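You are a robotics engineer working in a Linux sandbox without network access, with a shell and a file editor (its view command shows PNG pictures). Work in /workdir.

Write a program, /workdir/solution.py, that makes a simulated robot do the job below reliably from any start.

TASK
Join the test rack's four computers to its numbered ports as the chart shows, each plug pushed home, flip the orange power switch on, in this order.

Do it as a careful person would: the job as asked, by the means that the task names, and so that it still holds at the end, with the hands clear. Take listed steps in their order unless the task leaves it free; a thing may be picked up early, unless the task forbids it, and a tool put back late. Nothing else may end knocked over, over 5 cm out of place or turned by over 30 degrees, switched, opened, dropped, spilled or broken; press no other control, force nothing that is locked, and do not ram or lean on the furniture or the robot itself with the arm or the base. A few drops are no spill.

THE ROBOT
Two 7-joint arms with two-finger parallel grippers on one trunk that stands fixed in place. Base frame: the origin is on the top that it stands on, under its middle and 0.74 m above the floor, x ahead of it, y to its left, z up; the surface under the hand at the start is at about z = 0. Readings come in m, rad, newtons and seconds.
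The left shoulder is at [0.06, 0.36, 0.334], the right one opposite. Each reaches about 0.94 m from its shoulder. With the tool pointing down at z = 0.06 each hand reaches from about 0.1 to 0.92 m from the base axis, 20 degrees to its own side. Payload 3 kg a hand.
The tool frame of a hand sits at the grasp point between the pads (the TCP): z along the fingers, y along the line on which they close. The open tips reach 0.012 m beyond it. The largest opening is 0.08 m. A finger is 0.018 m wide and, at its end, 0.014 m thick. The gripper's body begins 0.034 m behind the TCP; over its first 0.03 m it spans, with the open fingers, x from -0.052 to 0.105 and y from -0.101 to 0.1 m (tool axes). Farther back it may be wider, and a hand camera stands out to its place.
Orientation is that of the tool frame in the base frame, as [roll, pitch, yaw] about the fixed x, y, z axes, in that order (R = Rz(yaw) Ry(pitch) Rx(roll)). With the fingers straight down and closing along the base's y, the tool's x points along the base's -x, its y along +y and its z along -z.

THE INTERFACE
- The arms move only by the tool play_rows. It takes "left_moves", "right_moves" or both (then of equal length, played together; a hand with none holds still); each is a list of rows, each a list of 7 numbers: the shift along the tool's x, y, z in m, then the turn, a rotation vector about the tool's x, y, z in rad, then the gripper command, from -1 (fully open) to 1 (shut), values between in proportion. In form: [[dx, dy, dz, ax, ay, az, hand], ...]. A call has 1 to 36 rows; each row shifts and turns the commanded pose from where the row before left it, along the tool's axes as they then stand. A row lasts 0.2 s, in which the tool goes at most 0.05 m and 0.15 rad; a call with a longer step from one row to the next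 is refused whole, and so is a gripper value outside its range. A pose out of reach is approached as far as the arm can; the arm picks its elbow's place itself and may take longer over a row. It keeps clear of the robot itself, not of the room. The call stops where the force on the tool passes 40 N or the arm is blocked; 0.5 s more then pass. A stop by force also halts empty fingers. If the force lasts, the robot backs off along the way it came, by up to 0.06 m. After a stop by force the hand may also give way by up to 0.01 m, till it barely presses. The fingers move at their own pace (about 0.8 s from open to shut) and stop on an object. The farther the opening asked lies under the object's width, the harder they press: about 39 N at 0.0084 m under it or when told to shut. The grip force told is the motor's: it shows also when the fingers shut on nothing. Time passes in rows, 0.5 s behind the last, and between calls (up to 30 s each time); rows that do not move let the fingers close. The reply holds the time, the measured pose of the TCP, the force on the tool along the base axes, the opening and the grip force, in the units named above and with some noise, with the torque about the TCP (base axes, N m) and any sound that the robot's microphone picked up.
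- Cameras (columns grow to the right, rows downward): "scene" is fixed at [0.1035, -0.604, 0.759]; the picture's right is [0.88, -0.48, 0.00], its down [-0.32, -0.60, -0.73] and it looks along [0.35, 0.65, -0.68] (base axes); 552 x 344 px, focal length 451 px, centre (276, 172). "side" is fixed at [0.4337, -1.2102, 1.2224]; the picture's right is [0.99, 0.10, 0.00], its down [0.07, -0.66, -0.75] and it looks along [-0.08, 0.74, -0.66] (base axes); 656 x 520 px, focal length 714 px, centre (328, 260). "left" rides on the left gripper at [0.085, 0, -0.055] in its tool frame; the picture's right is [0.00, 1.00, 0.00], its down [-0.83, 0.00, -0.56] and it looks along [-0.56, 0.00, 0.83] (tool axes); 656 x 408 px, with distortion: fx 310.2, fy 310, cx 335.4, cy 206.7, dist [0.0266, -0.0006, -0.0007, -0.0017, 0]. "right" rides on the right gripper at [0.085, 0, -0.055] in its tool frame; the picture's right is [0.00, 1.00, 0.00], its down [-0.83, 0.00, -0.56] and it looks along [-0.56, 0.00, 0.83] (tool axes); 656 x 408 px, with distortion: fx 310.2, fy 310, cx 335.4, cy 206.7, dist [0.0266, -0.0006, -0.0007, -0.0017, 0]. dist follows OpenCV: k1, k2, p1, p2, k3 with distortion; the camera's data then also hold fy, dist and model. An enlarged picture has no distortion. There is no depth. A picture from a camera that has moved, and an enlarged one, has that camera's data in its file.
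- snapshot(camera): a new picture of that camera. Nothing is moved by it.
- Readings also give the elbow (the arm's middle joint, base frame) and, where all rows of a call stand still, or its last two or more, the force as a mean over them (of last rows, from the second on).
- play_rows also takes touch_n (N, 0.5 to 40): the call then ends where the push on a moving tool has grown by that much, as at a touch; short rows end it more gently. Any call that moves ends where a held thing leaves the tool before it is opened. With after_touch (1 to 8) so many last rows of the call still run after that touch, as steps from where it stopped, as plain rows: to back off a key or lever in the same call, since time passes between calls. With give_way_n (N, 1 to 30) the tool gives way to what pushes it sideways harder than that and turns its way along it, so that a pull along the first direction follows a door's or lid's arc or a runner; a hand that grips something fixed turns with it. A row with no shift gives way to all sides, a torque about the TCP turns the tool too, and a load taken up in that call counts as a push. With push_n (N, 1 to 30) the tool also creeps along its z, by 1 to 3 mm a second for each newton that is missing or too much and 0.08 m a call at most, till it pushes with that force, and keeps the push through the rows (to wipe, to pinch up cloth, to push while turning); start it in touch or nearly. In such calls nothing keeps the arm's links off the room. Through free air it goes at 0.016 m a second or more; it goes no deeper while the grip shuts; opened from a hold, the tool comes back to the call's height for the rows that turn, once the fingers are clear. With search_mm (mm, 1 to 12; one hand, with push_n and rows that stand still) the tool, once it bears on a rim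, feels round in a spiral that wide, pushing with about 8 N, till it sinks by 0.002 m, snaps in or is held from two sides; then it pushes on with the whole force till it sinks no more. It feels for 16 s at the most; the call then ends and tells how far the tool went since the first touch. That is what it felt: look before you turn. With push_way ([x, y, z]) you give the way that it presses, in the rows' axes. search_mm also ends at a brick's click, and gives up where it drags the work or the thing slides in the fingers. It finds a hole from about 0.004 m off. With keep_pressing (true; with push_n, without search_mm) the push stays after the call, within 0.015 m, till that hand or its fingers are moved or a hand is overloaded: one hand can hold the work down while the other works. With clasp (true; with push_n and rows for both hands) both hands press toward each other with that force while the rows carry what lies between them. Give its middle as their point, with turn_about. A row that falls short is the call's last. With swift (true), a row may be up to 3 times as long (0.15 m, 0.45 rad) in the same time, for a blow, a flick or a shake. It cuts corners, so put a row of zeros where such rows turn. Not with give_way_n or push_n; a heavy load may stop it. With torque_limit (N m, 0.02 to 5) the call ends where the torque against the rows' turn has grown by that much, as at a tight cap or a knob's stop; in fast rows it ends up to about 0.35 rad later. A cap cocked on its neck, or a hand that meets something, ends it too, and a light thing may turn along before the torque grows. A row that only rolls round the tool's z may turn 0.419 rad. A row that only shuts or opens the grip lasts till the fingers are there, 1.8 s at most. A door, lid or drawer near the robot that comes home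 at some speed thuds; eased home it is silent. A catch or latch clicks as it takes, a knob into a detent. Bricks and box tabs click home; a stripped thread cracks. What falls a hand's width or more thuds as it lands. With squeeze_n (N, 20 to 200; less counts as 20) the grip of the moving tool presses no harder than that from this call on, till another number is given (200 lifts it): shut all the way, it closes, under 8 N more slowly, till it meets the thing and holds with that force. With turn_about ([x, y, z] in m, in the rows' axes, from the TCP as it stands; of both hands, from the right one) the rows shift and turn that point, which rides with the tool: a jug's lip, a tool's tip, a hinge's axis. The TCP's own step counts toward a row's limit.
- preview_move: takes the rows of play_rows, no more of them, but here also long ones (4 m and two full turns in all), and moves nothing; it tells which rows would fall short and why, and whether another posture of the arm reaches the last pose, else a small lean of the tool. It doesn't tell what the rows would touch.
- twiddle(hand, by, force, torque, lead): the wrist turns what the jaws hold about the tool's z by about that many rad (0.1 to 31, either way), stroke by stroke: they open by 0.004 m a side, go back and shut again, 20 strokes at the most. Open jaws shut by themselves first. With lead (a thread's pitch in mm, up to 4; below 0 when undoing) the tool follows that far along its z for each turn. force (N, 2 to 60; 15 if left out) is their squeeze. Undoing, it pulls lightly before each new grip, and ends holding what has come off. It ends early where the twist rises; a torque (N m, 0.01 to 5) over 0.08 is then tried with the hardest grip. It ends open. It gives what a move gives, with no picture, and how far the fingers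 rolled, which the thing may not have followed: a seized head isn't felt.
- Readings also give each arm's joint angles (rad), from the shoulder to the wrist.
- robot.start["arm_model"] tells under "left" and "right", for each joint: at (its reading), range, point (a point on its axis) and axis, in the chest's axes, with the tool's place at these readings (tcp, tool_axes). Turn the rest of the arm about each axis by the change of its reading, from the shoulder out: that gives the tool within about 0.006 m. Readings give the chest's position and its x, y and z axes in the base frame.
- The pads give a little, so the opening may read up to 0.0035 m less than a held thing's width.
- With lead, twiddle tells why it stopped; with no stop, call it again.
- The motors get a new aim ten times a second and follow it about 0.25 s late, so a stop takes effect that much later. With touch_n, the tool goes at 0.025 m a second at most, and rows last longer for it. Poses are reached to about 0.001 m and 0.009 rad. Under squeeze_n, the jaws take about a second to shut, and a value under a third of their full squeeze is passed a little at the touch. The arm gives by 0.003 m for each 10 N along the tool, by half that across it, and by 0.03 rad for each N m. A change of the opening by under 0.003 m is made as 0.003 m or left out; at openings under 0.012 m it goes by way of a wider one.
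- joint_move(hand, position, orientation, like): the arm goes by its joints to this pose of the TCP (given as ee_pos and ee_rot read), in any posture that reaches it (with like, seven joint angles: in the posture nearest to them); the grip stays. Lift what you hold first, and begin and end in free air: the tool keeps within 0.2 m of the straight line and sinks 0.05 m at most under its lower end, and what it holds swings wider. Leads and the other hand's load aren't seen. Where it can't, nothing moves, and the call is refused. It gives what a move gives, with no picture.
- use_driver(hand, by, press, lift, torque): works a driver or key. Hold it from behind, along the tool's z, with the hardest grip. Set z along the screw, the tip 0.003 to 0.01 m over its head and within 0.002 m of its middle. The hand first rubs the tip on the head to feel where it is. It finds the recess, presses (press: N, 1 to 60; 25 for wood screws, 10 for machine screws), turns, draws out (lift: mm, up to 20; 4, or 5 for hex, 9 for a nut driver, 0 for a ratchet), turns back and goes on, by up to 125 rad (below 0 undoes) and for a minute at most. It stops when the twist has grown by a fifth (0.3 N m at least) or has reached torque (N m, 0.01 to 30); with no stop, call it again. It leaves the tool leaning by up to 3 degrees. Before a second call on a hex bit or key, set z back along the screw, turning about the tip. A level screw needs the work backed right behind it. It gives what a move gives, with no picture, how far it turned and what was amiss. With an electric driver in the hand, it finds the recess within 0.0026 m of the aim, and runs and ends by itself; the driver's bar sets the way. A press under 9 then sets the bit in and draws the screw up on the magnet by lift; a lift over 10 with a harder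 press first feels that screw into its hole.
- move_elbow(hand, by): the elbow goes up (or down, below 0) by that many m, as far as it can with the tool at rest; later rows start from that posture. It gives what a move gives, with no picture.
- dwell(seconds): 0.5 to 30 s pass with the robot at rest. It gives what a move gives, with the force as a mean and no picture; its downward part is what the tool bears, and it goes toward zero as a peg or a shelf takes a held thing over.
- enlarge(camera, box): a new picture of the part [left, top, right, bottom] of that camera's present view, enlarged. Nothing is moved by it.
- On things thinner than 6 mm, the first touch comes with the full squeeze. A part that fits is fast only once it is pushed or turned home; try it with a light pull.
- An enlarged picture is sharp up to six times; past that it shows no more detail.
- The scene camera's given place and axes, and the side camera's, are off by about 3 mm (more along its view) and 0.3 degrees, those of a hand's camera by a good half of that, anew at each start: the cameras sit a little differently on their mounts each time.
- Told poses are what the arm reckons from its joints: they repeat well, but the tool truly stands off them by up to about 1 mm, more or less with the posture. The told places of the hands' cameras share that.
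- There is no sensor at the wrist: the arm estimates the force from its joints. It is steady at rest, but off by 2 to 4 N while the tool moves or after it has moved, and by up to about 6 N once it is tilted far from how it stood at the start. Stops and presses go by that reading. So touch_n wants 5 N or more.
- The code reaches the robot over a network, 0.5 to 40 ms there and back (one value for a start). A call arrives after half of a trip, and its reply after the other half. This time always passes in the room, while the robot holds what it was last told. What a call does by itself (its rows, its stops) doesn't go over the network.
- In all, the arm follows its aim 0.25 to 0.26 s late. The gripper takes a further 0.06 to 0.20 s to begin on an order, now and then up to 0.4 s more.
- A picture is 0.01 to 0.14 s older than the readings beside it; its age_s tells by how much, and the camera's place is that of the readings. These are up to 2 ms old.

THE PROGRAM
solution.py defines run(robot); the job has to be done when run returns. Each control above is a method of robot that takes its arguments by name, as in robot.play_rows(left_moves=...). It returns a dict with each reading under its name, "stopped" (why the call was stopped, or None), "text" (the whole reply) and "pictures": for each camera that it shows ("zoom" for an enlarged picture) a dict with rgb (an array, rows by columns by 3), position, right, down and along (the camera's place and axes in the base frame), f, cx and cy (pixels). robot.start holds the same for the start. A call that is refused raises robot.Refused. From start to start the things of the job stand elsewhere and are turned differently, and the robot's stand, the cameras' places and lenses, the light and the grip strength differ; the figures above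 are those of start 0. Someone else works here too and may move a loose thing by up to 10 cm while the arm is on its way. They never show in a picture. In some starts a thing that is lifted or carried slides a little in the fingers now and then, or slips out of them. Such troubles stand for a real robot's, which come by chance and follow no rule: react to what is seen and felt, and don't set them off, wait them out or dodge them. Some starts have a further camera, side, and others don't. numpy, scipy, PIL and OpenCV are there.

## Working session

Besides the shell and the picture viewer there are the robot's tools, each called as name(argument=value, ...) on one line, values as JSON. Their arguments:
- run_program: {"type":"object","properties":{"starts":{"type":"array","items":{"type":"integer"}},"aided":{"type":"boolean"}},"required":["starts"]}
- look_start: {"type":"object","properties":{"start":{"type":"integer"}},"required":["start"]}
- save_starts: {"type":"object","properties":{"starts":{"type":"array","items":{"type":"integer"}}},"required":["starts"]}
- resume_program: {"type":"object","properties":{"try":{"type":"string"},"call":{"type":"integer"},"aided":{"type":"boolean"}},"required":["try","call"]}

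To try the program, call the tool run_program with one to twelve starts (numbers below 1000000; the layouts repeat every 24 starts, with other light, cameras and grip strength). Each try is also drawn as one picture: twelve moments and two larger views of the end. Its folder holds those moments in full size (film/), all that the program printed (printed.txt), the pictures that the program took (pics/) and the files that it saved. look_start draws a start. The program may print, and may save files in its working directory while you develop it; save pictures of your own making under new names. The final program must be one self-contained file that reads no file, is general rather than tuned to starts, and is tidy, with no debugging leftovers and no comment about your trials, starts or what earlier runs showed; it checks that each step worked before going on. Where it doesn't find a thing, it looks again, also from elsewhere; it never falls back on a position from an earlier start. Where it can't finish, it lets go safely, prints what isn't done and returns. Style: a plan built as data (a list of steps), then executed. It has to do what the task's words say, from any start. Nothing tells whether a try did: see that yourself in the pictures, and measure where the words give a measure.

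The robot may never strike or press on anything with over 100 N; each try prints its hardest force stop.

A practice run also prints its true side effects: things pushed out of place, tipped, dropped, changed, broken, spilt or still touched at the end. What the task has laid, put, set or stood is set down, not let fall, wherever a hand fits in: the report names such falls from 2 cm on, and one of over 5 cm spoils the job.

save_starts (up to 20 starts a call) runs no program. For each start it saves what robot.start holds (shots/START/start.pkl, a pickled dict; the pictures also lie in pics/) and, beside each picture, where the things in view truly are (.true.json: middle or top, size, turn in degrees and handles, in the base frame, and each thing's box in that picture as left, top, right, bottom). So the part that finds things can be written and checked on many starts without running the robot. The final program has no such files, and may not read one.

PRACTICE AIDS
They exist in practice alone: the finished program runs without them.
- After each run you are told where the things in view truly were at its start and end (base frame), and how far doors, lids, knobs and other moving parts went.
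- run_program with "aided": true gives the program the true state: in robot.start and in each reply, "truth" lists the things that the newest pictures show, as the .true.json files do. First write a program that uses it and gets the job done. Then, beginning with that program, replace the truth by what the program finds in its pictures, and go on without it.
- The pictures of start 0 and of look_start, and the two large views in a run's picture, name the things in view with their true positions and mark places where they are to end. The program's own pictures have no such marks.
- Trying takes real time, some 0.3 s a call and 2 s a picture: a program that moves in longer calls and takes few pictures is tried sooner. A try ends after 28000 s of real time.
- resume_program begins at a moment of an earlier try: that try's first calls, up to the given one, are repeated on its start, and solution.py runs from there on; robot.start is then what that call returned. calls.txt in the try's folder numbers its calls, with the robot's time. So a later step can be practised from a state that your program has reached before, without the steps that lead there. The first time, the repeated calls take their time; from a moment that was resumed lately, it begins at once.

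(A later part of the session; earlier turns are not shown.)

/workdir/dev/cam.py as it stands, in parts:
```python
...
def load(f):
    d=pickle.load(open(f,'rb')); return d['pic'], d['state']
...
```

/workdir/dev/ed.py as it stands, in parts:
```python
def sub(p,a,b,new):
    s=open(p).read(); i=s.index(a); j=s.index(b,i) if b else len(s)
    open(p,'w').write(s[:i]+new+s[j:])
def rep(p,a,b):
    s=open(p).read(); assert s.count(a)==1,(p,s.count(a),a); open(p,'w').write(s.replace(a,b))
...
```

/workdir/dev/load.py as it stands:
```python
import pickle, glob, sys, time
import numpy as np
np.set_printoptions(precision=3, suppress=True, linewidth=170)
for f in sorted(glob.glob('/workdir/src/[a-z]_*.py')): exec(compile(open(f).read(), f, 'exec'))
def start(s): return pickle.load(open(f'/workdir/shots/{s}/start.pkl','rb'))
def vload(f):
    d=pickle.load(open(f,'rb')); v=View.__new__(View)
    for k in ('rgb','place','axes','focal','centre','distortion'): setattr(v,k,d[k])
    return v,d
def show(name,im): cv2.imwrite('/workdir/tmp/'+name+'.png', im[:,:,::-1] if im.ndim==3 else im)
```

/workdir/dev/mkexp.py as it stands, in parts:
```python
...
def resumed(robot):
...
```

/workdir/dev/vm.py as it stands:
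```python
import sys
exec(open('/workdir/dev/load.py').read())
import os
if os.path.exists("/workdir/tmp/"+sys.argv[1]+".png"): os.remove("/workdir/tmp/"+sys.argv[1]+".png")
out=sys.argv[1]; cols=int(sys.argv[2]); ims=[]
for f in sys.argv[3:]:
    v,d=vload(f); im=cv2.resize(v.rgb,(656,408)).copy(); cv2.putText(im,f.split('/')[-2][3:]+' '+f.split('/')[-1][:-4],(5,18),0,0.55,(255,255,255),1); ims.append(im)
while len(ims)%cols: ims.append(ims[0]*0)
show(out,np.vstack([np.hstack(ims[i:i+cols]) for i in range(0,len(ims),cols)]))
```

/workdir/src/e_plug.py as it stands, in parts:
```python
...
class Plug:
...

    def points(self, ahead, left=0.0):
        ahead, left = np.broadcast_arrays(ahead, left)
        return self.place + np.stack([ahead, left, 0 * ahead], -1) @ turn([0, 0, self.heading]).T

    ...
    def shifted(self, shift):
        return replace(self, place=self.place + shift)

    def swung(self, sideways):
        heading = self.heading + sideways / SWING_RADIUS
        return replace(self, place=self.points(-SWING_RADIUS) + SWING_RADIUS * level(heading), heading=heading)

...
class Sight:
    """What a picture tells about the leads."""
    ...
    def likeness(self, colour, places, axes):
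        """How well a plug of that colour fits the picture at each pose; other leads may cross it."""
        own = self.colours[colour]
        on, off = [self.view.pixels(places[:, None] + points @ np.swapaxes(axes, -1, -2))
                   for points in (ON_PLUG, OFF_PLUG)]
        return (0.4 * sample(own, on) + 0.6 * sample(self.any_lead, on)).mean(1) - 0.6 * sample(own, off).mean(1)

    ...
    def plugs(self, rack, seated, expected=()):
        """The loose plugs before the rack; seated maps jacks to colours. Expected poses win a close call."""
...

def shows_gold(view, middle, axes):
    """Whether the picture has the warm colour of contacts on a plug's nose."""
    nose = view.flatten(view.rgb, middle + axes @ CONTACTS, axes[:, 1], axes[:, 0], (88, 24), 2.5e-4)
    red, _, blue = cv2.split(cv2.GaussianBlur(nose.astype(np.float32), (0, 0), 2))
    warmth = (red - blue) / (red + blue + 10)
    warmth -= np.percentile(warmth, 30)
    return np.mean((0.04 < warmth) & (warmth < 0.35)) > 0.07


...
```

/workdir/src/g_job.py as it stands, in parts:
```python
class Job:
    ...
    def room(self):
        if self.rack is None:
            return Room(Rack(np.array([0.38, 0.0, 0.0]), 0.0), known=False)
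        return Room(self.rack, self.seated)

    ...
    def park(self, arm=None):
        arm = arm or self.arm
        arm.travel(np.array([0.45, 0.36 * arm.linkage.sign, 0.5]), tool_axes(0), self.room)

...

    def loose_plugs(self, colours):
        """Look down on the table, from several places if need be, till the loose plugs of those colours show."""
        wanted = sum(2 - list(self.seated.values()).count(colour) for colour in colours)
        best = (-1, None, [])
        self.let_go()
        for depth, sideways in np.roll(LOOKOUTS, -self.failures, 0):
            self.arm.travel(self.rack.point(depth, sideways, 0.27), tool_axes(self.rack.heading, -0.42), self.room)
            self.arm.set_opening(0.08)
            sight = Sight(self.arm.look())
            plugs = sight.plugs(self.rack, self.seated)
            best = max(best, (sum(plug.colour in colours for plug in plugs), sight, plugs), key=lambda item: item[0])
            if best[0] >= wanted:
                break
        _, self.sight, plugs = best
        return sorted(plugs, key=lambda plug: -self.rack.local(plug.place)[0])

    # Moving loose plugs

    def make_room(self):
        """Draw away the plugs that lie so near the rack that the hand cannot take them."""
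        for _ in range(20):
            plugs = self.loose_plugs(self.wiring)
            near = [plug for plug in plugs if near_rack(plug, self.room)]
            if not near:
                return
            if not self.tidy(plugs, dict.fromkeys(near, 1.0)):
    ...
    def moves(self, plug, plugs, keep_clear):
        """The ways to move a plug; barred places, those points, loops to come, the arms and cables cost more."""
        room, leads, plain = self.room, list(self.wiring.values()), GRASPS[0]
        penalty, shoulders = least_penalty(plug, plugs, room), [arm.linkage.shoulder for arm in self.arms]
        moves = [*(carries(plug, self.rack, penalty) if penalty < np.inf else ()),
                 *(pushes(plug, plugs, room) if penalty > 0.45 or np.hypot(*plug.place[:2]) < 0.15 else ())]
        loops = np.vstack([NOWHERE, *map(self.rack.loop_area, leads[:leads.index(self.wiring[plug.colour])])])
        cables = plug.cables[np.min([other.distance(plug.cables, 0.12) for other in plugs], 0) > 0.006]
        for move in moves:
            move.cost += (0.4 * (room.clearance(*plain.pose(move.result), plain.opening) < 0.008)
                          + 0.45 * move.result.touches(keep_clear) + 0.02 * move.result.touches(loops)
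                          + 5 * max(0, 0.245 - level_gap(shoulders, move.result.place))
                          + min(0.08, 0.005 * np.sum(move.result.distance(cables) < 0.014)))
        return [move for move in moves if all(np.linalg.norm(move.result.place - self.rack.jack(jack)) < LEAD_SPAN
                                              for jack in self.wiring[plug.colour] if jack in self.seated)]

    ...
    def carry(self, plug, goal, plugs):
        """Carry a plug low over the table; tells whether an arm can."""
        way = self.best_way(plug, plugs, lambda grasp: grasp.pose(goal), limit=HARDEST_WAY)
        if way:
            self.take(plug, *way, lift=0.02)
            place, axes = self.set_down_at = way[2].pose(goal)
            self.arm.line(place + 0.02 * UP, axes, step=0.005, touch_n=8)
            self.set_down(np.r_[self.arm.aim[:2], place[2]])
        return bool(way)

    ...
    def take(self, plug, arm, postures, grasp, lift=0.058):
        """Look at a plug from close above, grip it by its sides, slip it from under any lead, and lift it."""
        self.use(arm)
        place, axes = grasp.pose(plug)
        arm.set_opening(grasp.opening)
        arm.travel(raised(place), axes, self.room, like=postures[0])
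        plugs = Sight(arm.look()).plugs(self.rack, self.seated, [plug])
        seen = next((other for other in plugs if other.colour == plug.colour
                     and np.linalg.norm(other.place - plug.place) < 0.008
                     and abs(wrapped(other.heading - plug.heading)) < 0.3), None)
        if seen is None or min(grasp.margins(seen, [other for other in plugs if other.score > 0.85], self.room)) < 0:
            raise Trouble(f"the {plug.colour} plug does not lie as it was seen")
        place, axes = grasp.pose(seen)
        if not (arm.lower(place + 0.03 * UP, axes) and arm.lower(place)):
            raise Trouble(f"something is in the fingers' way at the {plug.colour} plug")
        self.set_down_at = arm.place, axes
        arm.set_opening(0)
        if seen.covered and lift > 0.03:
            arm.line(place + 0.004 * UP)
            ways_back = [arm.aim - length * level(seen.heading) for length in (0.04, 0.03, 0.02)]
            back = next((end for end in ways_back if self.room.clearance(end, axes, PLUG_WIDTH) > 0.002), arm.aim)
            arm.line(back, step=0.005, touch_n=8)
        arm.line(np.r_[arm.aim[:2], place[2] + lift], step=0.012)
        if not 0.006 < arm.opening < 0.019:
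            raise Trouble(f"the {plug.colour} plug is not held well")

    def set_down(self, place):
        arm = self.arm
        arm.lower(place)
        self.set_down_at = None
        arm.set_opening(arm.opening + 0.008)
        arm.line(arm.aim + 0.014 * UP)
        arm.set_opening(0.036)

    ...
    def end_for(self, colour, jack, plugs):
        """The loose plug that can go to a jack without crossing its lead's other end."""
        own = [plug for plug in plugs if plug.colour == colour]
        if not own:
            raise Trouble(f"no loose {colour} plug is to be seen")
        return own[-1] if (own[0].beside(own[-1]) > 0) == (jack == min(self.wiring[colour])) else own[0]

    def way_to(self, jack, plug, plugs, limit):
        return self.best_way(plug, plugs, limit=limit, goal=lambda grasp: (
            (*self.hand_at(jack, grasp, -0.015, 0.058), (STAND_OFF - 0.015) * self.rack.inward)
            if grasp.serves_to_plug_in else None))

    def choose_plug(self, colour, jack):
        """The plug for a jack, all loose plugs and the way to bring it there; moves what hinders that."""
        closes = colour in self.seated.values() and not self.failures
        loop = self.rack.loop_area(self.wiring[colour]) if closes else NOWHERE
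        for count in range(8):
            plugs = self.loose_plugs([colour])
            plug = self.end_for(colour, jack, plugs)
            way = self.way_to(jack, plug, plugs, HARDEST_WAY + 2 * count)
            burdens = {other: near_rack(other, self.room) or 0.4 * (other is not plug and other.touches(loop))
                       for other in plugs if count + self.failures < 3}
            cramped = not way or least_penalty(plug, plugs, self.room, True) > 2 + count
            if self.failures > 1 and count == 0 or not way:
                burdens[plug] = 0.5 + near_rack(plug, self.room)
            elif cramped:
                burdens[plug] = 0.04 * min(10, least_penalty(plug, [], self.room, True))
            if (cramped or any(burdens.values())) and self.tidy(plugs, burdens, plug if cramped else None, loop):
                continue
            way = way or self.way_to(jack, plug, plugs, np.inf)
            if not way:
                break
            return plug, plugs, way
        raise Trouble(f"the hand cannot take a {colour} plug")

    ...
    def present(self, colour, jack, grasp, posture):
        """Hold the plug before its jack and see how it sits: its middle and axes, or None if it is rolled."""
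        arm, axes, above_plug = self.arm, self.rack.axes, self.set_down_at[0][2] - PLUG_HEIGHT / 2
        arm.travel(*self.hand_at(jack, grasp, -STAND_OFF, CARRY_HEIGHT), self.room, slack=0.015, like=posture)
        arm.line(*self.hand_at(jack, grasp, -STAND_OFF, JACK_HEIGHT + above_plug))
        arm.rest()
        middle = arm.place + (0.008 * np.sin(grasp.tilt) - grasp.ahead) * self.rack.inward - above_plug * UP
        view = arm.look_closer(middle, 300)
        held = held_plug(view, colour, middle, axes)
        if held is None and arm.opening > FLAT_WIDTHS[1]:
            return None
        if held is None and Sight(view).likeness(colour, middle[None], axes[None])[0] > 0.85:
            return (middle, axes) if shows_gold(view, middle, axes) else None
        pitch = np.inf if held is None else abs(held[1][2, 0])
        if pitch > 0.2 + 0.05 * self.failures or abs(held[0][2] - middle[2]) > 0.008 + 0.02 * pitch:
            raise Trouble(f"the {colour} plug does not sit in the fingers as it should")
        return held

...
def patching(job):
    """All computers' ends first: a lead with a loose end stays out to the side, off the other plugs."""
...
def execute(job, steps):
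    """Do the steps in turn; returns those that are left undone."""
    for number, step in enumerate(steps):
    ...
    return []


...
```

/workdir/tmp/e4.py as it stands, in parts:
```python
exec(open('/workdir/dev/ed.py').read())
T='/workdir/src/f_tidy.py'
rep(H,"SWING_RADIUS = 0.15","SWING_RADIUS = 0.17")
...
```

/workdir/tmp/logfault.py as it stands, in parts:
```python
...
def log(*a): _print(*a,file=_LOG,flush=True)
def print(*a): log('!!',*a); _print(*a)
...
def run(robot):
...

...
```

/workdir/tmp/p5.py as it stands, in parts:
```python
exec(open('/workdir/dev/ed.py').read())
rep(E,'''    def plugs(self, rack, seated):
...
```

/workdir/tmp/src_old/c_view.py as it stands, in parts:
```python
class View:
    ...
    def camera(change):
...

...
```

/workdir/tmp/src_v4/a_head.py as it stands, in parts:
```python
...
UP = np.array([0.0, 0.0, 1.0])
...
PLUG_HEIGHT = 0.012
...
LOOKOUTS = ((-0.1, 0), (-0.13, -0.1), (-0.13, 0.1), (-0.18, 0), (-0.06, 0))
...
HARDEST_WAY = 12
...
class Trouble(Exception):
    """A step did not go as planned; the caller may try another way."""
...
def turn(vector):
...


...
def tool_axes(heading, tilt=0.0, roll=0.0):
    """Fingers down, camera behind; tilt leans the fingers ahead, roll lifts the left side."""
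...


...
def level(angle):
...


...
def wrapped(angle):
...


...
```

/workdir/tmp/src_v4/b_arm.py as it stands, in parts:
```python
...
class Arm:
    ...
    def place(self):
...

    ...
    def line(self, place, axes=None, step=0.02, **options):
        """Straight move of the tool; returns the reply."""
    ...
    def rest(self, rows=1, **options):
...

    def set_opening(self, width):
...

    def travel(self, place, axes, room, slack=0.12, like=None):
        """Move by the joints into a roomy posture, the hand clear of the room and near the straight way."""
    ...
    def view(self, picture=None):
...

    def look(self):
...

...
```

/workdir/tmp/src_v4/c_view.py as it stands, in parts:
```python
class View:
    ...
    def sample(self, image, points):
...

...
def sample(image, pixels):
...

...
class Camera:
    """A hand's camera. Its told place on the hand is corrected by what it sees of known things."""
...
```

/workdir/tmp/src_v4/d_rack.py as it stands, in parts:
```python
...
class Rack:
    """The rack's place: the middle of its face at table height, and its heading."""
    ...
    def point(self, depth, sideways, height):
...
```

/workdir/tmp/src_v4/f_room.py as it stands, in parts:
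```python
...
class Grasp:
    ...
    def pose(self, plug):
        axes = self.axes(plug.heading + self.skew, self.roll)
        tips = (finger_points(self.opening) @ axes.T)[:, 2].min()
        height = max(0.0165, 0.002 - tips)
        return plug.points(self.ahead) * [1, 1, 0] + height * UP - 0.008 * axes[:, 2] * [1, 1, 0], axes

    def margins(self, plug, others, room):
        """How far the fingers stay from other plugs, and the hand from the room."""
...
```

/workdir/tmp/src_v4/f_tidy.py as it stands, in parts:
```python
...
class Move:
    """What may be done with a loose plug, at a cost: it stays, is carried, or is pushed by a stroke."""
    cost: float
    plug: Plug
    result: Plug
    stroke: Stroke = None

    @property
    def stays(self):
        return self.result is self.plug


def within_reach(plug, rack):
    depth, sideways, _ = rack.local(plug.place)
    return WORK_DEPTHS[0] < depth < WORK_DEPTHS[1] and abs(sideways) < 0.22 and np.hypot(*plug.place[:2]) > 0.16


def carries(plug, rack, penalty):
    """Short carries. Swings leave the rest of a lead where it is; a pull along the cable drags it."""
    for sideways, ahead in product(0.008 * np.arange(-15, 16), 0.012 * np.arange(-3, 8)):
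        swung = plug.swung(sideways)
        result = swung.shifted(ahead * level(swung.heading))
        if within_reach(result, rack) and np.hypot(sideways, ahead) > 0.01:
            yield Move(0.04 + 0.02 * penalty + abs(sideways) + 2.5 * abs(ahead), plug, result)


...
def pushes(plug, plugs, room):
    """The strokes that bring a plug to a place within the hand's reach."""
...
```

```bash
cd /workdir && python dev/vm.py m 2 runs/042_start100/v053_take.pkl runs/042_start100/v055_loose_plugs.pkl runs/042_start100/v056_take.pkl runs/042_start100/v057_loose_plugs.pkl runs/042_start100/v058_take.pkl runs/042_start100/v084_loose_plugs.pkl; grep -n -E "^(>|<|!!)|PIC" runs/042_start100/log.txt | sed -n '/v052/,/v066/p' | cut -c1-260
```

```text
458:  PIC v052_loose_plugs b(404,-15,49|0,88) b(402,-82,49|5,89) g(403,-151,48|1,91) g(299,-121,6|39,92) r(404,281,48|0,90) r(175,138,6|-96,90) y(404,145,49|0,88) y(404,211,48|0,89)
459:< loose_plugs [g(299,-122|38|0.91) r(176,138|-97|0.96)]
460:> take g(299,-122|38|0.91) right [. .] G(sk0.0 t0.05 r0.00 a-3 o25)
463:  PIC v053_take b(404,-15,49|0,88) b(402,-82,49|5,89) g(403,-151,48|1,91) g(299,-121,6|39,92) r(404,281,48|0,90) r(175,138,6|-96,90) y(404,145,49|0,88) y(404,211,48|0,89)
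469:!! INJECT drop green 0.5
475:  PIC v054_present b(404,-15,48|0,89) b(402,-82,48|5,89) g(403,-151,48|1,91) g(332,-27,42|50,118) r(404,281,48|0,90) r(175,138,6|-96,90) y(404,145,49|0,88) y(404,211,48|0,89)
476:< held_plug None
477:!! plug the green lead into its port: the green plug does not sit in the fingers as it should
479:> plug_in green 4
482:  PIC v055_loose_plugs b(404,-15,48|0,89) b(402,-82,48|5,89) g(403,-151,48|1,91) g(332,-27,42|50,118) r(404,281,48|0,90) r(175,138,6|-96,90) y(404,145,49|0,88) y(404,211,48|0,89)
483:< loose_plugs [g(344,-27|41|0.97) r(175,138|-96|0.94)]
484:< next_move M(0.14 g(344,-27|41|0.97) -> g(272,22|71|0.97) carry)
485:> take g(344,-27|41|0.97) right [. .] G(sk0.0 t0.25 r-0.12 a-3 o25 REV)
488:  PIC v056_take b(404,-15,48|0,89) b(402,-82,48|5,89) g(403,-151,48|1,91) g(332,-27,42|50,118) r(404,281,48|0,90) r(175,138,6|-96,90) y(404,145,49|0,88) y(404,211,48|0,89)
489:!! plug the green lead into its port: the green plug does not lie as it was seen
490:> plug_in green 4
493:  PIC v057_loose_plugs b(404,-15,48|0,89) b(402,-82,48|5,89) g(403,-151,48|1,91) g(332,-27,42|50,118) r(404,281,48|0,90) r(175,138,6|-96,90) y(404,145,49|0,88) y(404,211,48|0,89)
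494:< loose_plugs [g(331,-52|174|0.88) r(175,138|-97|0.97)]
495:< next_move M(0.23 g(331,-52|174|0.88) -> g(285,-37|172|0.88) carry)
496:> take g(331,-52|174|0.88) right [. .] G(sk0.0 t0.05 r0.00 a-3 o25 REV)
499:  PIC v058_take b(404,-15,48|0,89) b(402,-82,48|5,89) g(403,-151,48|1,91) g(332,-27,42|50,118) r(404,281,48|0,90) r(175,138,6|-96,90) y(404,145,49|0,88) y(404,211,48|0,89)
500:!! plug the green lead into its port: the green plug does not lie as it was seen
501:> plug_in green 4
504:  PIC v059_loose_plugs b(404,-15,48|0,89) b(402,-82,48|5,89) g(403,-151,48|1,91) g(332,-27,42|50,118) r(404,281,48|0,90) r(175,138,6|-96,90) y(404,145,49|0,88) y(404,211,48|0,89)
505:< loose_plugs [g(350,-38|32|0.94) r(176,138|-96|0.96)]
506:< next_move M(0.16 g(350,-38|32|0.94) -> g(272,28|67|0.94) carry)
507:> take g(350,-38|32|0.94) right [. .] G(sk0.0 t0.25 r-0.12 a-3 o25 REV)
510:  PIC v060_take b(404,-15,48|0,89) b(402,-82,48|5,89) g(403,-151,48|1,91) g(332,-27,42|50,118) r(404,281,48|0,90) r(175,138,6|-96,90) y(404,145,49|0,88) y(404,211,48|0,89)
511:!! plug the green lead into its port: the green plug does not lie as it was seen
512:> plug_in green 4
515:  PIC v061_loose_plugs b(404,-15,48|0,89) b(402,-82,48|5,89) g(403,-151,48|1,91) g(332,-27,42|50,118) r(404,281,48|0,90) r(175,138,6|-96,90) y(404,145,49|0,88) y(404,211,48|0,89)
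516:< loose_plugs [g(322,-45|-168|0.85) r(176,138|-97|0.96)]
517:< next_move M(0.22 g(322,-45|-168|0.85) -> g(283,-24|-176|0.85) carry)
518:> take g(322,-45|-168|0.85) right [. .] G(sk0.0 t0.05 r0.00 a-3 o25 REV)
521:  PIC v062_take b(404,-15,48|0,89) b(402,-82,48|5,89) g(403,-151,48|1,91) g(332,-27,42|50,118) r(404,281,48|0,90) r(175,138,6|-96,90) y(404,145,49|0,88) y(404,211,48|0,89)
522:!! plug the green lead into its port: the green plug does not lie as it was seen
523:> plug_in green 4
526:  PIC v063_loose_plugs b(404,-15,48|0,89) b(402,-82,48|5,89) g(403,-151,48|1,91) g(332,-27,42|50,118) r(404,281,48|0,90) r(175,138,6|-96,90) y(404,145,49|0,88) y(404,211,48|0,89)
527:< loose_plugs [g(328,-43|-171|0.88) r(176,139|-97|0.96)]
528:< next_move M(0.20 g(328,-43|-171|0.88) -> g(290,-29|-177|0.88) carry)
529:> take g(328,-43|-171|0.88) right [. .] G(sk0.0 t0.05 r0.00 a-3 o25 REV)
532:  PIC v064_take b(404,-15,48|0,89) b(402,-82,48|5,89) g(403,-151,48|1,91) g(332,-27,42|50,118) r(404,281,48|0,90) r(175,138,6|-96,90) y(404,145,49|0,88) y(404,211,48|0,89)
533:!! plug the green lead into its port: the green plug does not lie as it was seen
534:> plug_in red 6
537:  PIC v065_loose_plugs b(404,-15,48|0,89) b(402,-82,48|5,89) g(403,-151,48|1,91) g(332,-27,42|50,118) r(404,281,48|0,90) r(175,138,6|-96,90) y(404,145,49|0,88) y(404,211,48|0,89)
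538:< loose_plugs [g(328,-43|-171|0.89) r(175,138|-97|0.96)]
539:< next_move M(0.20 g(328,-43|-171|0.89) -> g(290,-30|-176|0.89) carry)
540:> take g(328,-43|-171|0.89) right [. .] G(sk0.0 t0.05 r0.00 a-3 o25 REV)
543:  PIC v066_take b(404,-15,48|0,89) b(402,-82,48|5,89) g(403,-151,48|1,91) g(332,-27,42|50,118) r(404,281,48|0,90) r(175,138,6|-96,90) y(404,145,49|0,88) y(404,211,48|0,89)
```

View /workdir/tmp/m.png

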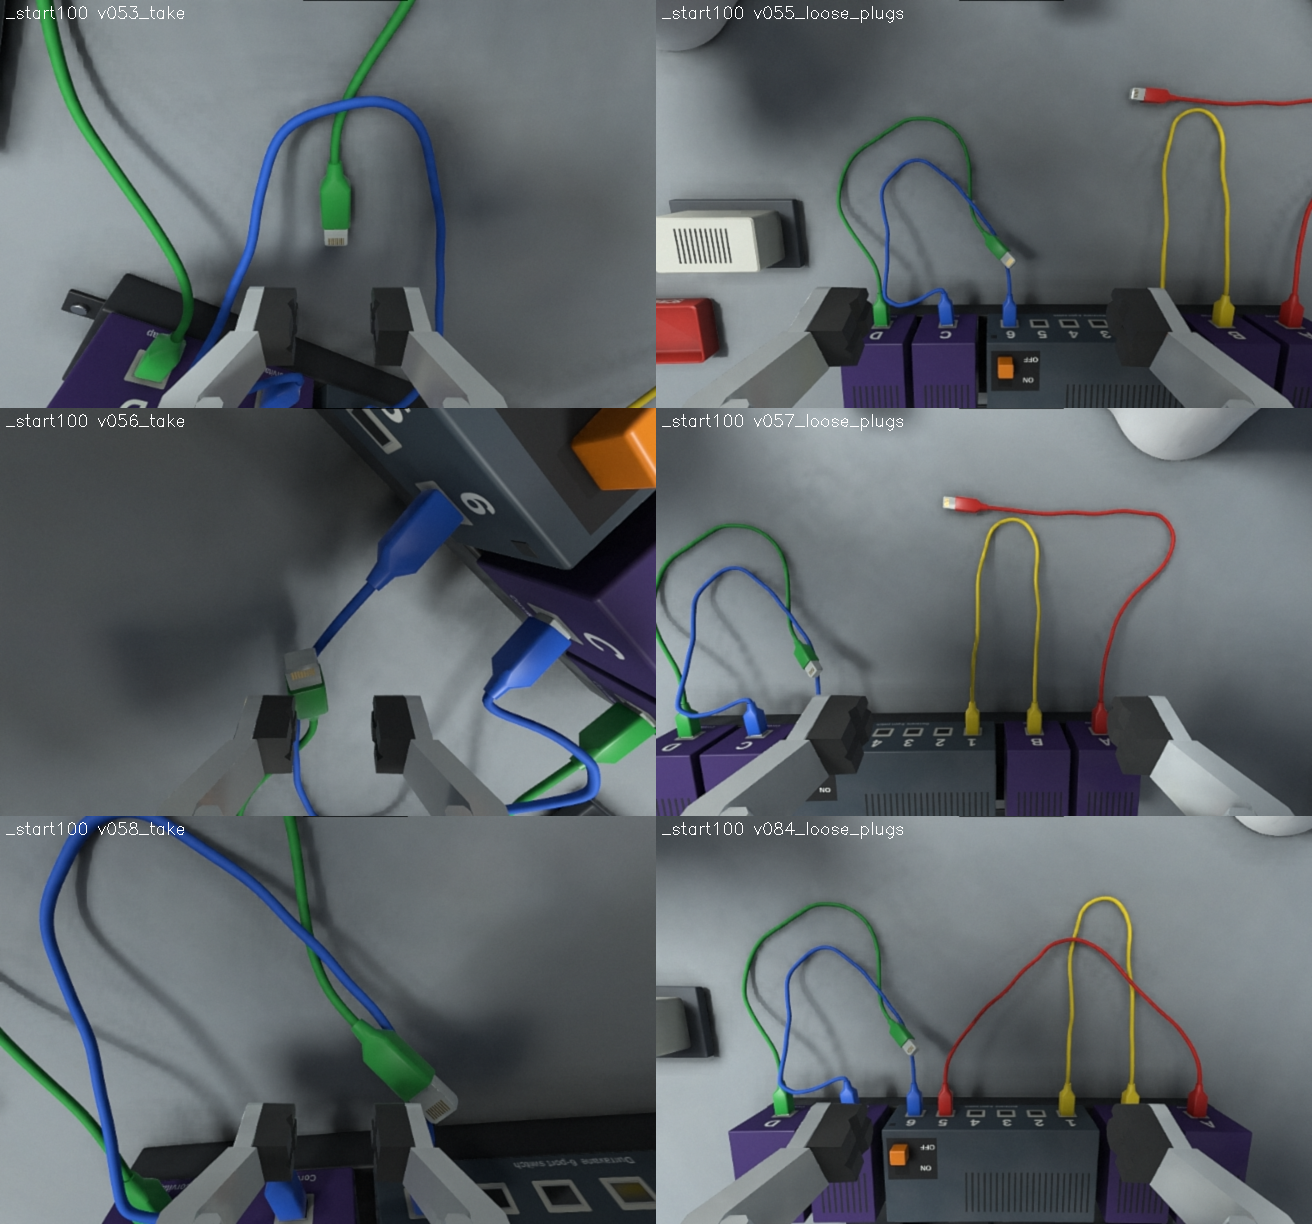

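```bash
cd /workdir && cp -r src tmp/src_v5 && cat dev/load.py dev/ed.py && cat > tmp/t_space.py <<'EOF'
exec(open('/workdir/dev/load.py').read())
import time,glob
def in_space(plug, sights):
    sight_line = sights[0].view.place - plug.place
    shifts = np.stack(np.meshgrid(*[0.003 * np.arange(-8, 9)] * 2, 0.003 * np.arange(20)), -1).reshape(-1, 3)
    places = plug.place + shifts * [1, 1, 0] + shifts[:, 2:] * sight_line / sight_line[2]
    coloured = sum(sight.view.sample(cv2.GaussianBlur(sight.colours[plug.colour], (0, 0), 3), places) for sight in sights)
    places = places[np.argsort(-coloured)[:150]]
    poses = list(product(np.linspace(-np.pi, np.pi, 48, endpoint=False), np.linspace(-0.8, 0.8, 7)))
    scores = np.array([sum(sight.likeness(plug.colour, places, (turn(heading * UP) @ turn([0, pitch, 0]))[None])
                           for sight in sights) for heading, pitch in poses]) / len(sights)
    row, column = np.unravel_index(scores.argmax(), scores.shape)
    return places[column], np.degrees(poses[row]), scores.max()
R='runs/042_start100/'
vs={n:vload(R+f'v{n:03d}_loose_plugs.pkl') for n in (55,57,59,61,63)}
S={n:Sight(v) for n,(v,d) in vs.items()}
for first,others in ((55,(57,59)),(59,(57,55)),(61,(57,59)),(63,(57,59)),(57,(59,55)),(59,(57,))):
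    d=vs[first][1]; rack=Rack(*d['rack'])
    for p in S[first].plugs(rack,d['seated']):
        t=time.time(); r=in_space(p,[S[first]]+[S[o] for o in others])
        print(first,p.colour,(p.place*1e3).round(),round(np.degrees(p.heading)),'->',(r[0]*1e3).round(),r[1].round(),round(r[2],2),'%.1fs'%(time.time()-t))
EOF
python tmp/t_space.py
```

```text
import pickle, glob, sys, time
import numpy as np
np.set_printoptions(precision=3, suppress=True, linewidth=170)
for f in sorted(glob.glob('/workdir/src/[a-z]_*.py')): exec(compile(open(f).read(), f, 'exec'))
def start(s): return pickle.load(open(f'/workdir/shots/{s}/start.pkl','rb'))
def vload(f):
    d=pickle.load(open(f,'rb')); v=View.__new__(View)
    for k in ('rgb','place','axes','focal','centre','distortion'): setattr(v,k,d[k])
    return v,d
def show(name,im): cv2.imwrite('/workdir/tmp/'+name+'.png', im[:,:,::-1] if im.ndim==3 else im)
def sub(p,a,b,new):
    s=open(p).read(); i=s.index(a); j=s.index(b,i) if b else len(s)
    open(p,'w').write(s[:i]+new+s[j:])
def rep(p,a,b):
    s=open(p).read(); assert s.count(a)==1,(p,s.count(a),a); open(p,'w').write(s.replace(a,b))
H,B,C,D,E,F,G=['/workdir/src/%s.py'%n for n in 'a_head b_arm c_view d_rack e_plug f_room g_job'.split()]
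55 red [175. 138.   6.] -96 -> [175. 138.   6.] [-98. -15.] 0.94 0.7s
55 green [344. -27.   6.] 41 -> [333. -28.  39.] [ 52. -31.] 0.87 0.7s
59 red [176. 138.   6.] -96 -> [176. 138.   9.] [-98.   0.] 0.93 0.7s
59 green [350. -38.   6.] 32 -> [333. -28.  42.] [ 45. -31.] 0.87 0.7s
61 red [176. 138.   6.] -97 -> [176. 138.   6.] [-98.   0.] 0.95 0.6s
61 green [322. -45.   6.] -168 -> [332. -27.  42.] [ 52. -31.] 0.88 0.6s
63 red [176. 139.   6.] -97 -> [176. 139.   6.] [-98.   0.] 0.95 0.6s
63 green [328. -43.   6.] -171 -> [332. -25.  45.] [ 52. -31.] 0.88 0.6s
57 red [175. 138.   6.] -97 -> [175. 138.   6.] [-98.   0.] 0.94 0.6s
57 green [331. -52.   6.] 174 -> [333. -26.  42.] [ 52. -31.] 0.89 0.6s
59 red [176. 138.   6.] -96 -> [176. 137.  12.] [-98. -15.] 0.94 0.4s
59 green [350. -38.   6.] 32 -> [334. -29.  39.] [ 52. -31.] 0.9 0.4s
```

save_starts(starts=[100])

```text
shots/100: start.pkl, pics/000_scene.true.json, pics/000_right.true.json, pics/000_left.true.json, pics/000_side.true.json
```

```bash
cd /workdir && cat > tmp/p6.py <<'EOF'
exec(open('/workdir/dev/ed.py').read())
T='/workdir/src/f_tidy.py'
rep(E,'''    def points(self, ahead, left=0.0):
        ahead, left = np.broadcast_arrays(ahead, left)
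''','''    @property
    def over_table(self):
        return self.place[2] - PLUG_HEIGHT / 2

    @property
    def hangs(self):
        return self.over_table > 0.008

    def points(self, ahead, left=0.0):
        ahead, left = np.broadcast_arrays(ahead, left)
''')
rep(E,'''def shows_gold(view, middle, axes):''','''def fit_in_space(plug, sights):
    """The pose, on the table or over it, that fits all pictures best; the plug was seen in the first one."""
    sight_line = sights[0].view.place - plug.place
    shifts = 0.003 * np.reshape(np.mgrid[-8:9, -8:9, :20], (3, -1)).T
    places = plug.place + shifts * [1, 1, 0] + shifts[:, 2:] * sight_line / sight_line[2]
    own = sum(sight.view.sample(cv2.GaussianBlur(sight.colours[plug.colour], (0, 0), 3), places) for sight in sights)
    places = places[np.argsort(-own)[:150]]
    turns = list(product(np.linspace(-np.pi, np.pi, 48, endpoint=False), np.linspace(-0.8, 0.8, 7)))
    scores = np.mean([[sight.likeness(plug.colour, places, axes[None]) for sight in sights]
                      for axes in Rotation.from_euler("ZY", turns).as_matrix()], 1)
    row, column = np.unravel_index(scores.argmax(), scores.shape)
    return replace(plug, place=places[column], heading=turns[row][0], score=scores.max())


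def shows_gold(view, middle, axes):''')
rep(F,'''        height = max(0.0165, 0.002 - tips)
''','''        height = plug.over_table + max(0.0165, 0.002 - tips)
''')
rep(T,'''        result = swung.shifted(ahead * level(swung.heading))
''','''        result = swung.shifted(ahead * level(swung.heading) - plug.over_table * UP)
''')
rep(G,'''        for depth, sideways in np.roll(LOOKOUTS, -self.failures, 0):
            self.arm.travel(self.rack.point(depth, sideways, 0.27), tool_axes(self.rack.heading, -0.42), self.room)
            self.arm.set_opening(0.08)
            sight = Sight(self.arm.look())
            plugs = sight.plugs(self.rack, self.seated)
''','''        for lookout in np.roll(LOOKOUTS, -self.failures, 0):
            sight = self.look_down(*lookout)
            plugs = sight.plugs(self.rack, self.seated)
''')
rep(G,'''    def loose_plugs(self, colours):''','''    def look_down(self, depth, sideways):
        self.arm.travel(self.rack.point(depth, sideways, 0.27), tool_axes(self.rack.heading, -0.42), self.room)
        self.arm.set_opening(0.08)
        return Sight(self.arm.look())

    def loose_plugs(self, colours):''')
rep(G,'''    # Moving loose plugs
''','''    def check_height(self, plug):
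        """Look at a plug from both sides, and correct its pose if it hangs on a lead, off the table."""
        fitted = fit_in_space(plug, [self.sight, *(self.look_down(*lookout) for lookout in LOOKOUTS[1:3])])
        if fitted.hangs and fitted.score > 0.7:
            plug.place, plug.heading = fitted.place, fitted.heading

    # Moving loose plugs
''')
rep(G,'''        moves = [*(carries(plug, self.rack, penalty) if penalty < np.inf else ()),
                 *(pushes(plug, plugs, room) if penalty > 0.45 or np.hypot(*plug.place[:2]) < 0.15 else ())]
''','''        awkward = penalty > (5 if plug.hangs else 0.45) or np.hypot(*plug.place[:2]) < 0.15
        moves = [*(carries(plug, self.rack, penalty) if penalty < np.inf else ()),
                 *(pushes(plug, plugs, room) if awkward else ())]
''')
rep(G,'''            self.arm.line(place + 0.02 * UP, axes, step=0.005, touch_n=8)
''','''            self.arm.line(place + (plug.over_table + 0.02) * UP, axes, step=0.005, touch_n=8)
''')
sub(G,'''        plugs = Sight(arm.look()).plugs(self.rack, self.seated, [plug])
''','''        place, axes = grasp.pose(seen)
''','''        seen = plug if plug.hangs else self.look_again(plug, grasp)
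''')
rep(G,'''        self.set_down_at = arm.place, axes
''','''        self.set_down_at = arm.place - seen.over_table * UP, axes
''')
rep(G,'''    def set_down(self, place):''','''    def look_again(self, plug, grasp):
        """The plug as it shows from close above, where it still lies so that this grasp has room."""
        plugs = Sight(self.arm.look()).plugs(self.rack, self.seated, [plug])
        seen = next((other for other in plugs if other.colour == plug.colour
                     and np.linalg.norm(other.place - plug.place) < 0.008
                     and abs(wrapped(other.heading - plug.heading)) < 0.3), None)
        if seen is None or min(grasp.margins(seen, [other for other in plugs if other.score > 0.85], self.room)) < 0:
            raise Trouble(f"the {plug.colour} plug does not lie as it was seen")
        return seen

    def set_down(self, place):''')
rep(G,'''        """Look at a plug from close above, grip it by its sides, slip it from under any lead, and lift it."""''',
'''        """Grip a plug by its sides, slip it from under any lead, and lift it."""''')
rep(G,'''            plug = self.end_for(colour, jack, plugs)
            way = self.way_to(jack, plug, plugs, HARDEST_WAY + 2 * count)
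''','''            plug = self.end_for(colour, jack, plugs)
            stubborn = self.failures > 1 and count == 0
            if stubborn:
                self.check_height(plug)
            way = self.way_to(jack, plug, plugs, HARDEST_WAY + 2 * count)
''')
rep(G,'''            if self.failures > 1 and count == 0 or not way:''','''            if stubborn or not way:''')
rep(G,'''        arm.rest()
        middle = arm.place''','''        arm.rest()
        if arm.opening < 0.006:
            raise Trouble(f"the {colour} plug has slipped out of the fingers")
        middle = arm.place''')
EOF
python tmp/p6.py; grep -n "INJECT drop green 0.5" -A12 runs/042_start100/log.txt | tail -16 | cut -c1-200; cat tmp/e_again.py; grep -n "" runs/042_start100/calls.txt | sed -n '1,5p'; wc -l runs/042_start100/calls.txt
```

```text
330-  432 r joint 284.1 -34.7 270.3 F 2 -1 -0 w0.0 [1.0, -0.2, -0.1, 2.5, 0.3, 1.2, 0.7] 
331-  434 r play_ 284.2 -34.7 270.2 F 2 -1 -0 w80.0  
--
469:!! INJECT drop green 0.5
470-  651 r play_ 325.0 -20.6 73.9 F 1 -2 2 w30.2  
471-  652 r play_ 325.0 -20.6 73.9 F 1 -2 2 w0.0  
472-  653 r joint 352.6 81.9 74.0 F 1 -1 2 w0.0 [1.1, 0.4, -0.1, 2.3, -0.0, 0.4, 1.0] 
473-  654 r play_ 352.3 80.7 58.4 F -1 -0 2 w0.0  
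474-  655 r play_ 352.2 80.6 58.6 F -1 -0 2 w0.0  
475-  PIC v054_present b(404,-15,48|0,89) b(402,-82,48|5,89) g(403,-151,48|1,91) g(332,-27,42|50,118) r(404,281,48|0,90) r(175,138,6|-96,90) y(404,145,49|0,88) y(404,211,48|0,89)
476-< held_plug None
477-!! plug the green lead into its port: the green plug does not sit in the fingers as it should
478-  656 r play_ 352.0 80.6 73.8 F 0 -0 1 w0.0  
479-> plug_in green 4
480-  658 r joint 284.4 -34.9 269.8 F 3 -0 0 w0.0 [0.9, -0.2, -0.1, 2.5, 0.3, 1.2, 0.7] 
481-  659 r play_ 284.6 -34.8 269.9 F 2 -1 0 w79.6  
def run(robot):
    job=resumed(robot); arm=job.arms[0]; job.arm=arm
    for a in job.arms: a.calibrate() if a.opening>0.07 else None
    job.arms[0].camera.change=np.array([-0.002298866667798552, -0.000765950075085582, 0.0022223073453604067, -0.001218018370107428, 0.0005358028252155931, -0.0020173615165244405])
    job.rack=Rack(np.array([0.41440050280352214, 0.0655376404171674, 0.0]),0.0013053436755124874)
    job.wiring={'yellow':(1,2),'blue':(8,7),'green':(9,4),'red':(0,6)}
    job.seated={j:c for c,js in job.wiring.items() for j in js}
    log(execute(job,[Step("check",job.check_plugs)]))
    job.push_again(6,0.0)
    log(job.gaps())
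1:1 1.4 s play_rows
2:2 2.5 s play_rows
3:3 2.5 s snapshot
4:4 3.3 s play_rows
5:5 4.2 s play_rows
492 runs/042_start100/calls.txt
```

```bash
cd /workdir && awk '$2>653 && $2<662' runs/042_start100/calls.txt; python - <<'EOF'
import pickle
d=pickle.load(open('/workdir/runs/042_start100/v055_loose_plugs.pkl','rb'))
open('/workdir/tmp/e_hang.py','w').write(f'''def run(robot):
    job=resumed(robot); arm=job.arms[0]; job.arm=arm
    for a in job.arms: a.camera=Camera(a.robot.start['pictures'][a.side],np.array(a.robot.start[a.side+'_ee_pos']),Rotation.from_euler('xyz',a.robot.start[a.side+'_ee_rot']).as_matrix(),0.08)
    job.arms[0].camera.change=np.array({d['change'].tolist()})
    job.rack=Rack(np.array({d['rack'][0].tolist()}),{float(d['rack'][1])})
    job.wiring={{'yellow':(1,2),'blue':(8,7),'green':(9,4),'red':(0,6)}}
    job.seated={d['seated']}
    log(execute(job,patching(job)[-4:]))
    job.park()
''')
EOF
cat tmp/e_hang.py; python dev/mkexp.py tmp/e_hang.py 100
```

```text
371 653.3 s joint_move
372 654.0 s play_rows
373 654.8 s play_rows
374 654.8 s enlarge
375 655.7 s play_rows
376 657.5 s joint_move
377 658.8 s play_rows
378 658.8 s snapshot
def run(robot):
    job=resumed(robot); arm=job.arms[0]; job.arm=arm
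    for a in job.arms: a.camera=Camera(a.robot.start['pictures'][a.side],np.array(a.robot.start[a.side+'_ee_pos']),Rotation.from_euler('xyz',a.robot.start[a.side+'_ee_rot']).as_matrix(),0.08)
    job.arms[0].camera.change=np.array([-0.0023313817776407474, 0.0008325784921909997, -0.0012112031855323437, 0.0030754959852321794, 0.0016327122097737471, 0.00033222335268445833])
    job.rack=Rack(np.array([0.4145055061421296, 0.06504985503336229, 0.0]),-0.000468176782355492)
    job.wiring={'yellow':(1,2),'blue':(8,7),'green':(9,4),'red':(0,6)}
    job.seated={0: 'red', 1: 'yellow', 8: 'blue', 9: 'green', 2: 'yellow', 7: 'blue'}
    log(execute(job,patching(job)[-4:]))
    job.park()
```

resume_program(try="042_start100", call=375, aided=true)

```text
start 100: the program ran to its end; ended at 823 s after 103 calls; force stops 0; side effects: none; picture: runs/044_start100/film.png
truly, at the start (base frame, m): red patch lead middle [0.283, 0.244, 0.003]; red plug middle [0.217, 0.134, 0.006], turned 159.0 degrees; red plug middle [0.258, 0.118, 0.006], turned 159.0 degrees; yellow patch lead middle [0.371, 0.264, 0.003]; yellow plug middle [0.335, 0.141, 0.006], turned 174.0 degrees; yellow plug middle [0.379, 0.136, 0.006], turned 174.0 degrees; green patch lead middle [0.352, -0.208, 0.008]; green plug middle [0.34, -0.097, 0.006], turned -5.0 degrees; green plug middle [0.384, -0.101, 0.006], turned -5.0 degrees; blue patch lead middle [0.301, -0.118, 0.003]; blue plug middle [0.287, 0.009, 0.006], turned -3.0 degrees; blue plug middle [0.331, 0.007, 0.006], turned -3.0 degrees; orange power switch middle [0.436, -0.021, 0.089], slid to 0.0 (shut 0.0, open 0.016); patch chart middle [0.616, 0.089, 0.187], turned -89.0 degrees; air station hood middle [0.325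, -0.32, 0.032], turned -90.0 degrees; scrap tray middle [0.44, -0.412, 0.011], turned -90.0 degrees
truly, at the end (base frame, m): red patch lead middle [0.298, 0.149, 0.031]; red plug middle [0.404, 0.017, 0.048], turned -90.0 degrees; red plug middle [0.404, 0.281, 0.048], turned -90.0 degrees; yellow patch lead middle [0.281, 0.181, 0.024]; yellow plug middle [0.404, 0.145, 0.048], turned -90.0 degrees; yellow plug middle [0.404, 0.211, 0.048], turned -90.0 degrees; green patch lead middle [0.299, -0.039, 0.026]; green plug middle [0.404, 0.081, 0.048], turned -90.0 degrees; green plug middle [0.404, -0.151, 0.048], turned -90.0 degrees; blue patch lead middle [0.314, -0.096, 0.032]; blue plug middle [0.404, -0.015, 0.048], turned -90.0 degrees; blue plug middle [0.402, -0.082, 0.048], turned -86.0 degrees; orange power switch middle [0.452, -0.021, 0.089], slid to 0.016 (shut 0.0, open 0.016)
truly, parts that move: orange power switch slides from 0 (shut) to 16 (open) mm: 0 at the start, 0 to 16 on the way, 16 at the end
plug the green lead into its port: the green plug does not lie as it was seen
plug the green lead into its port: the green plug does not lie as it was seen
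check the plugs: a green plug was not home
```

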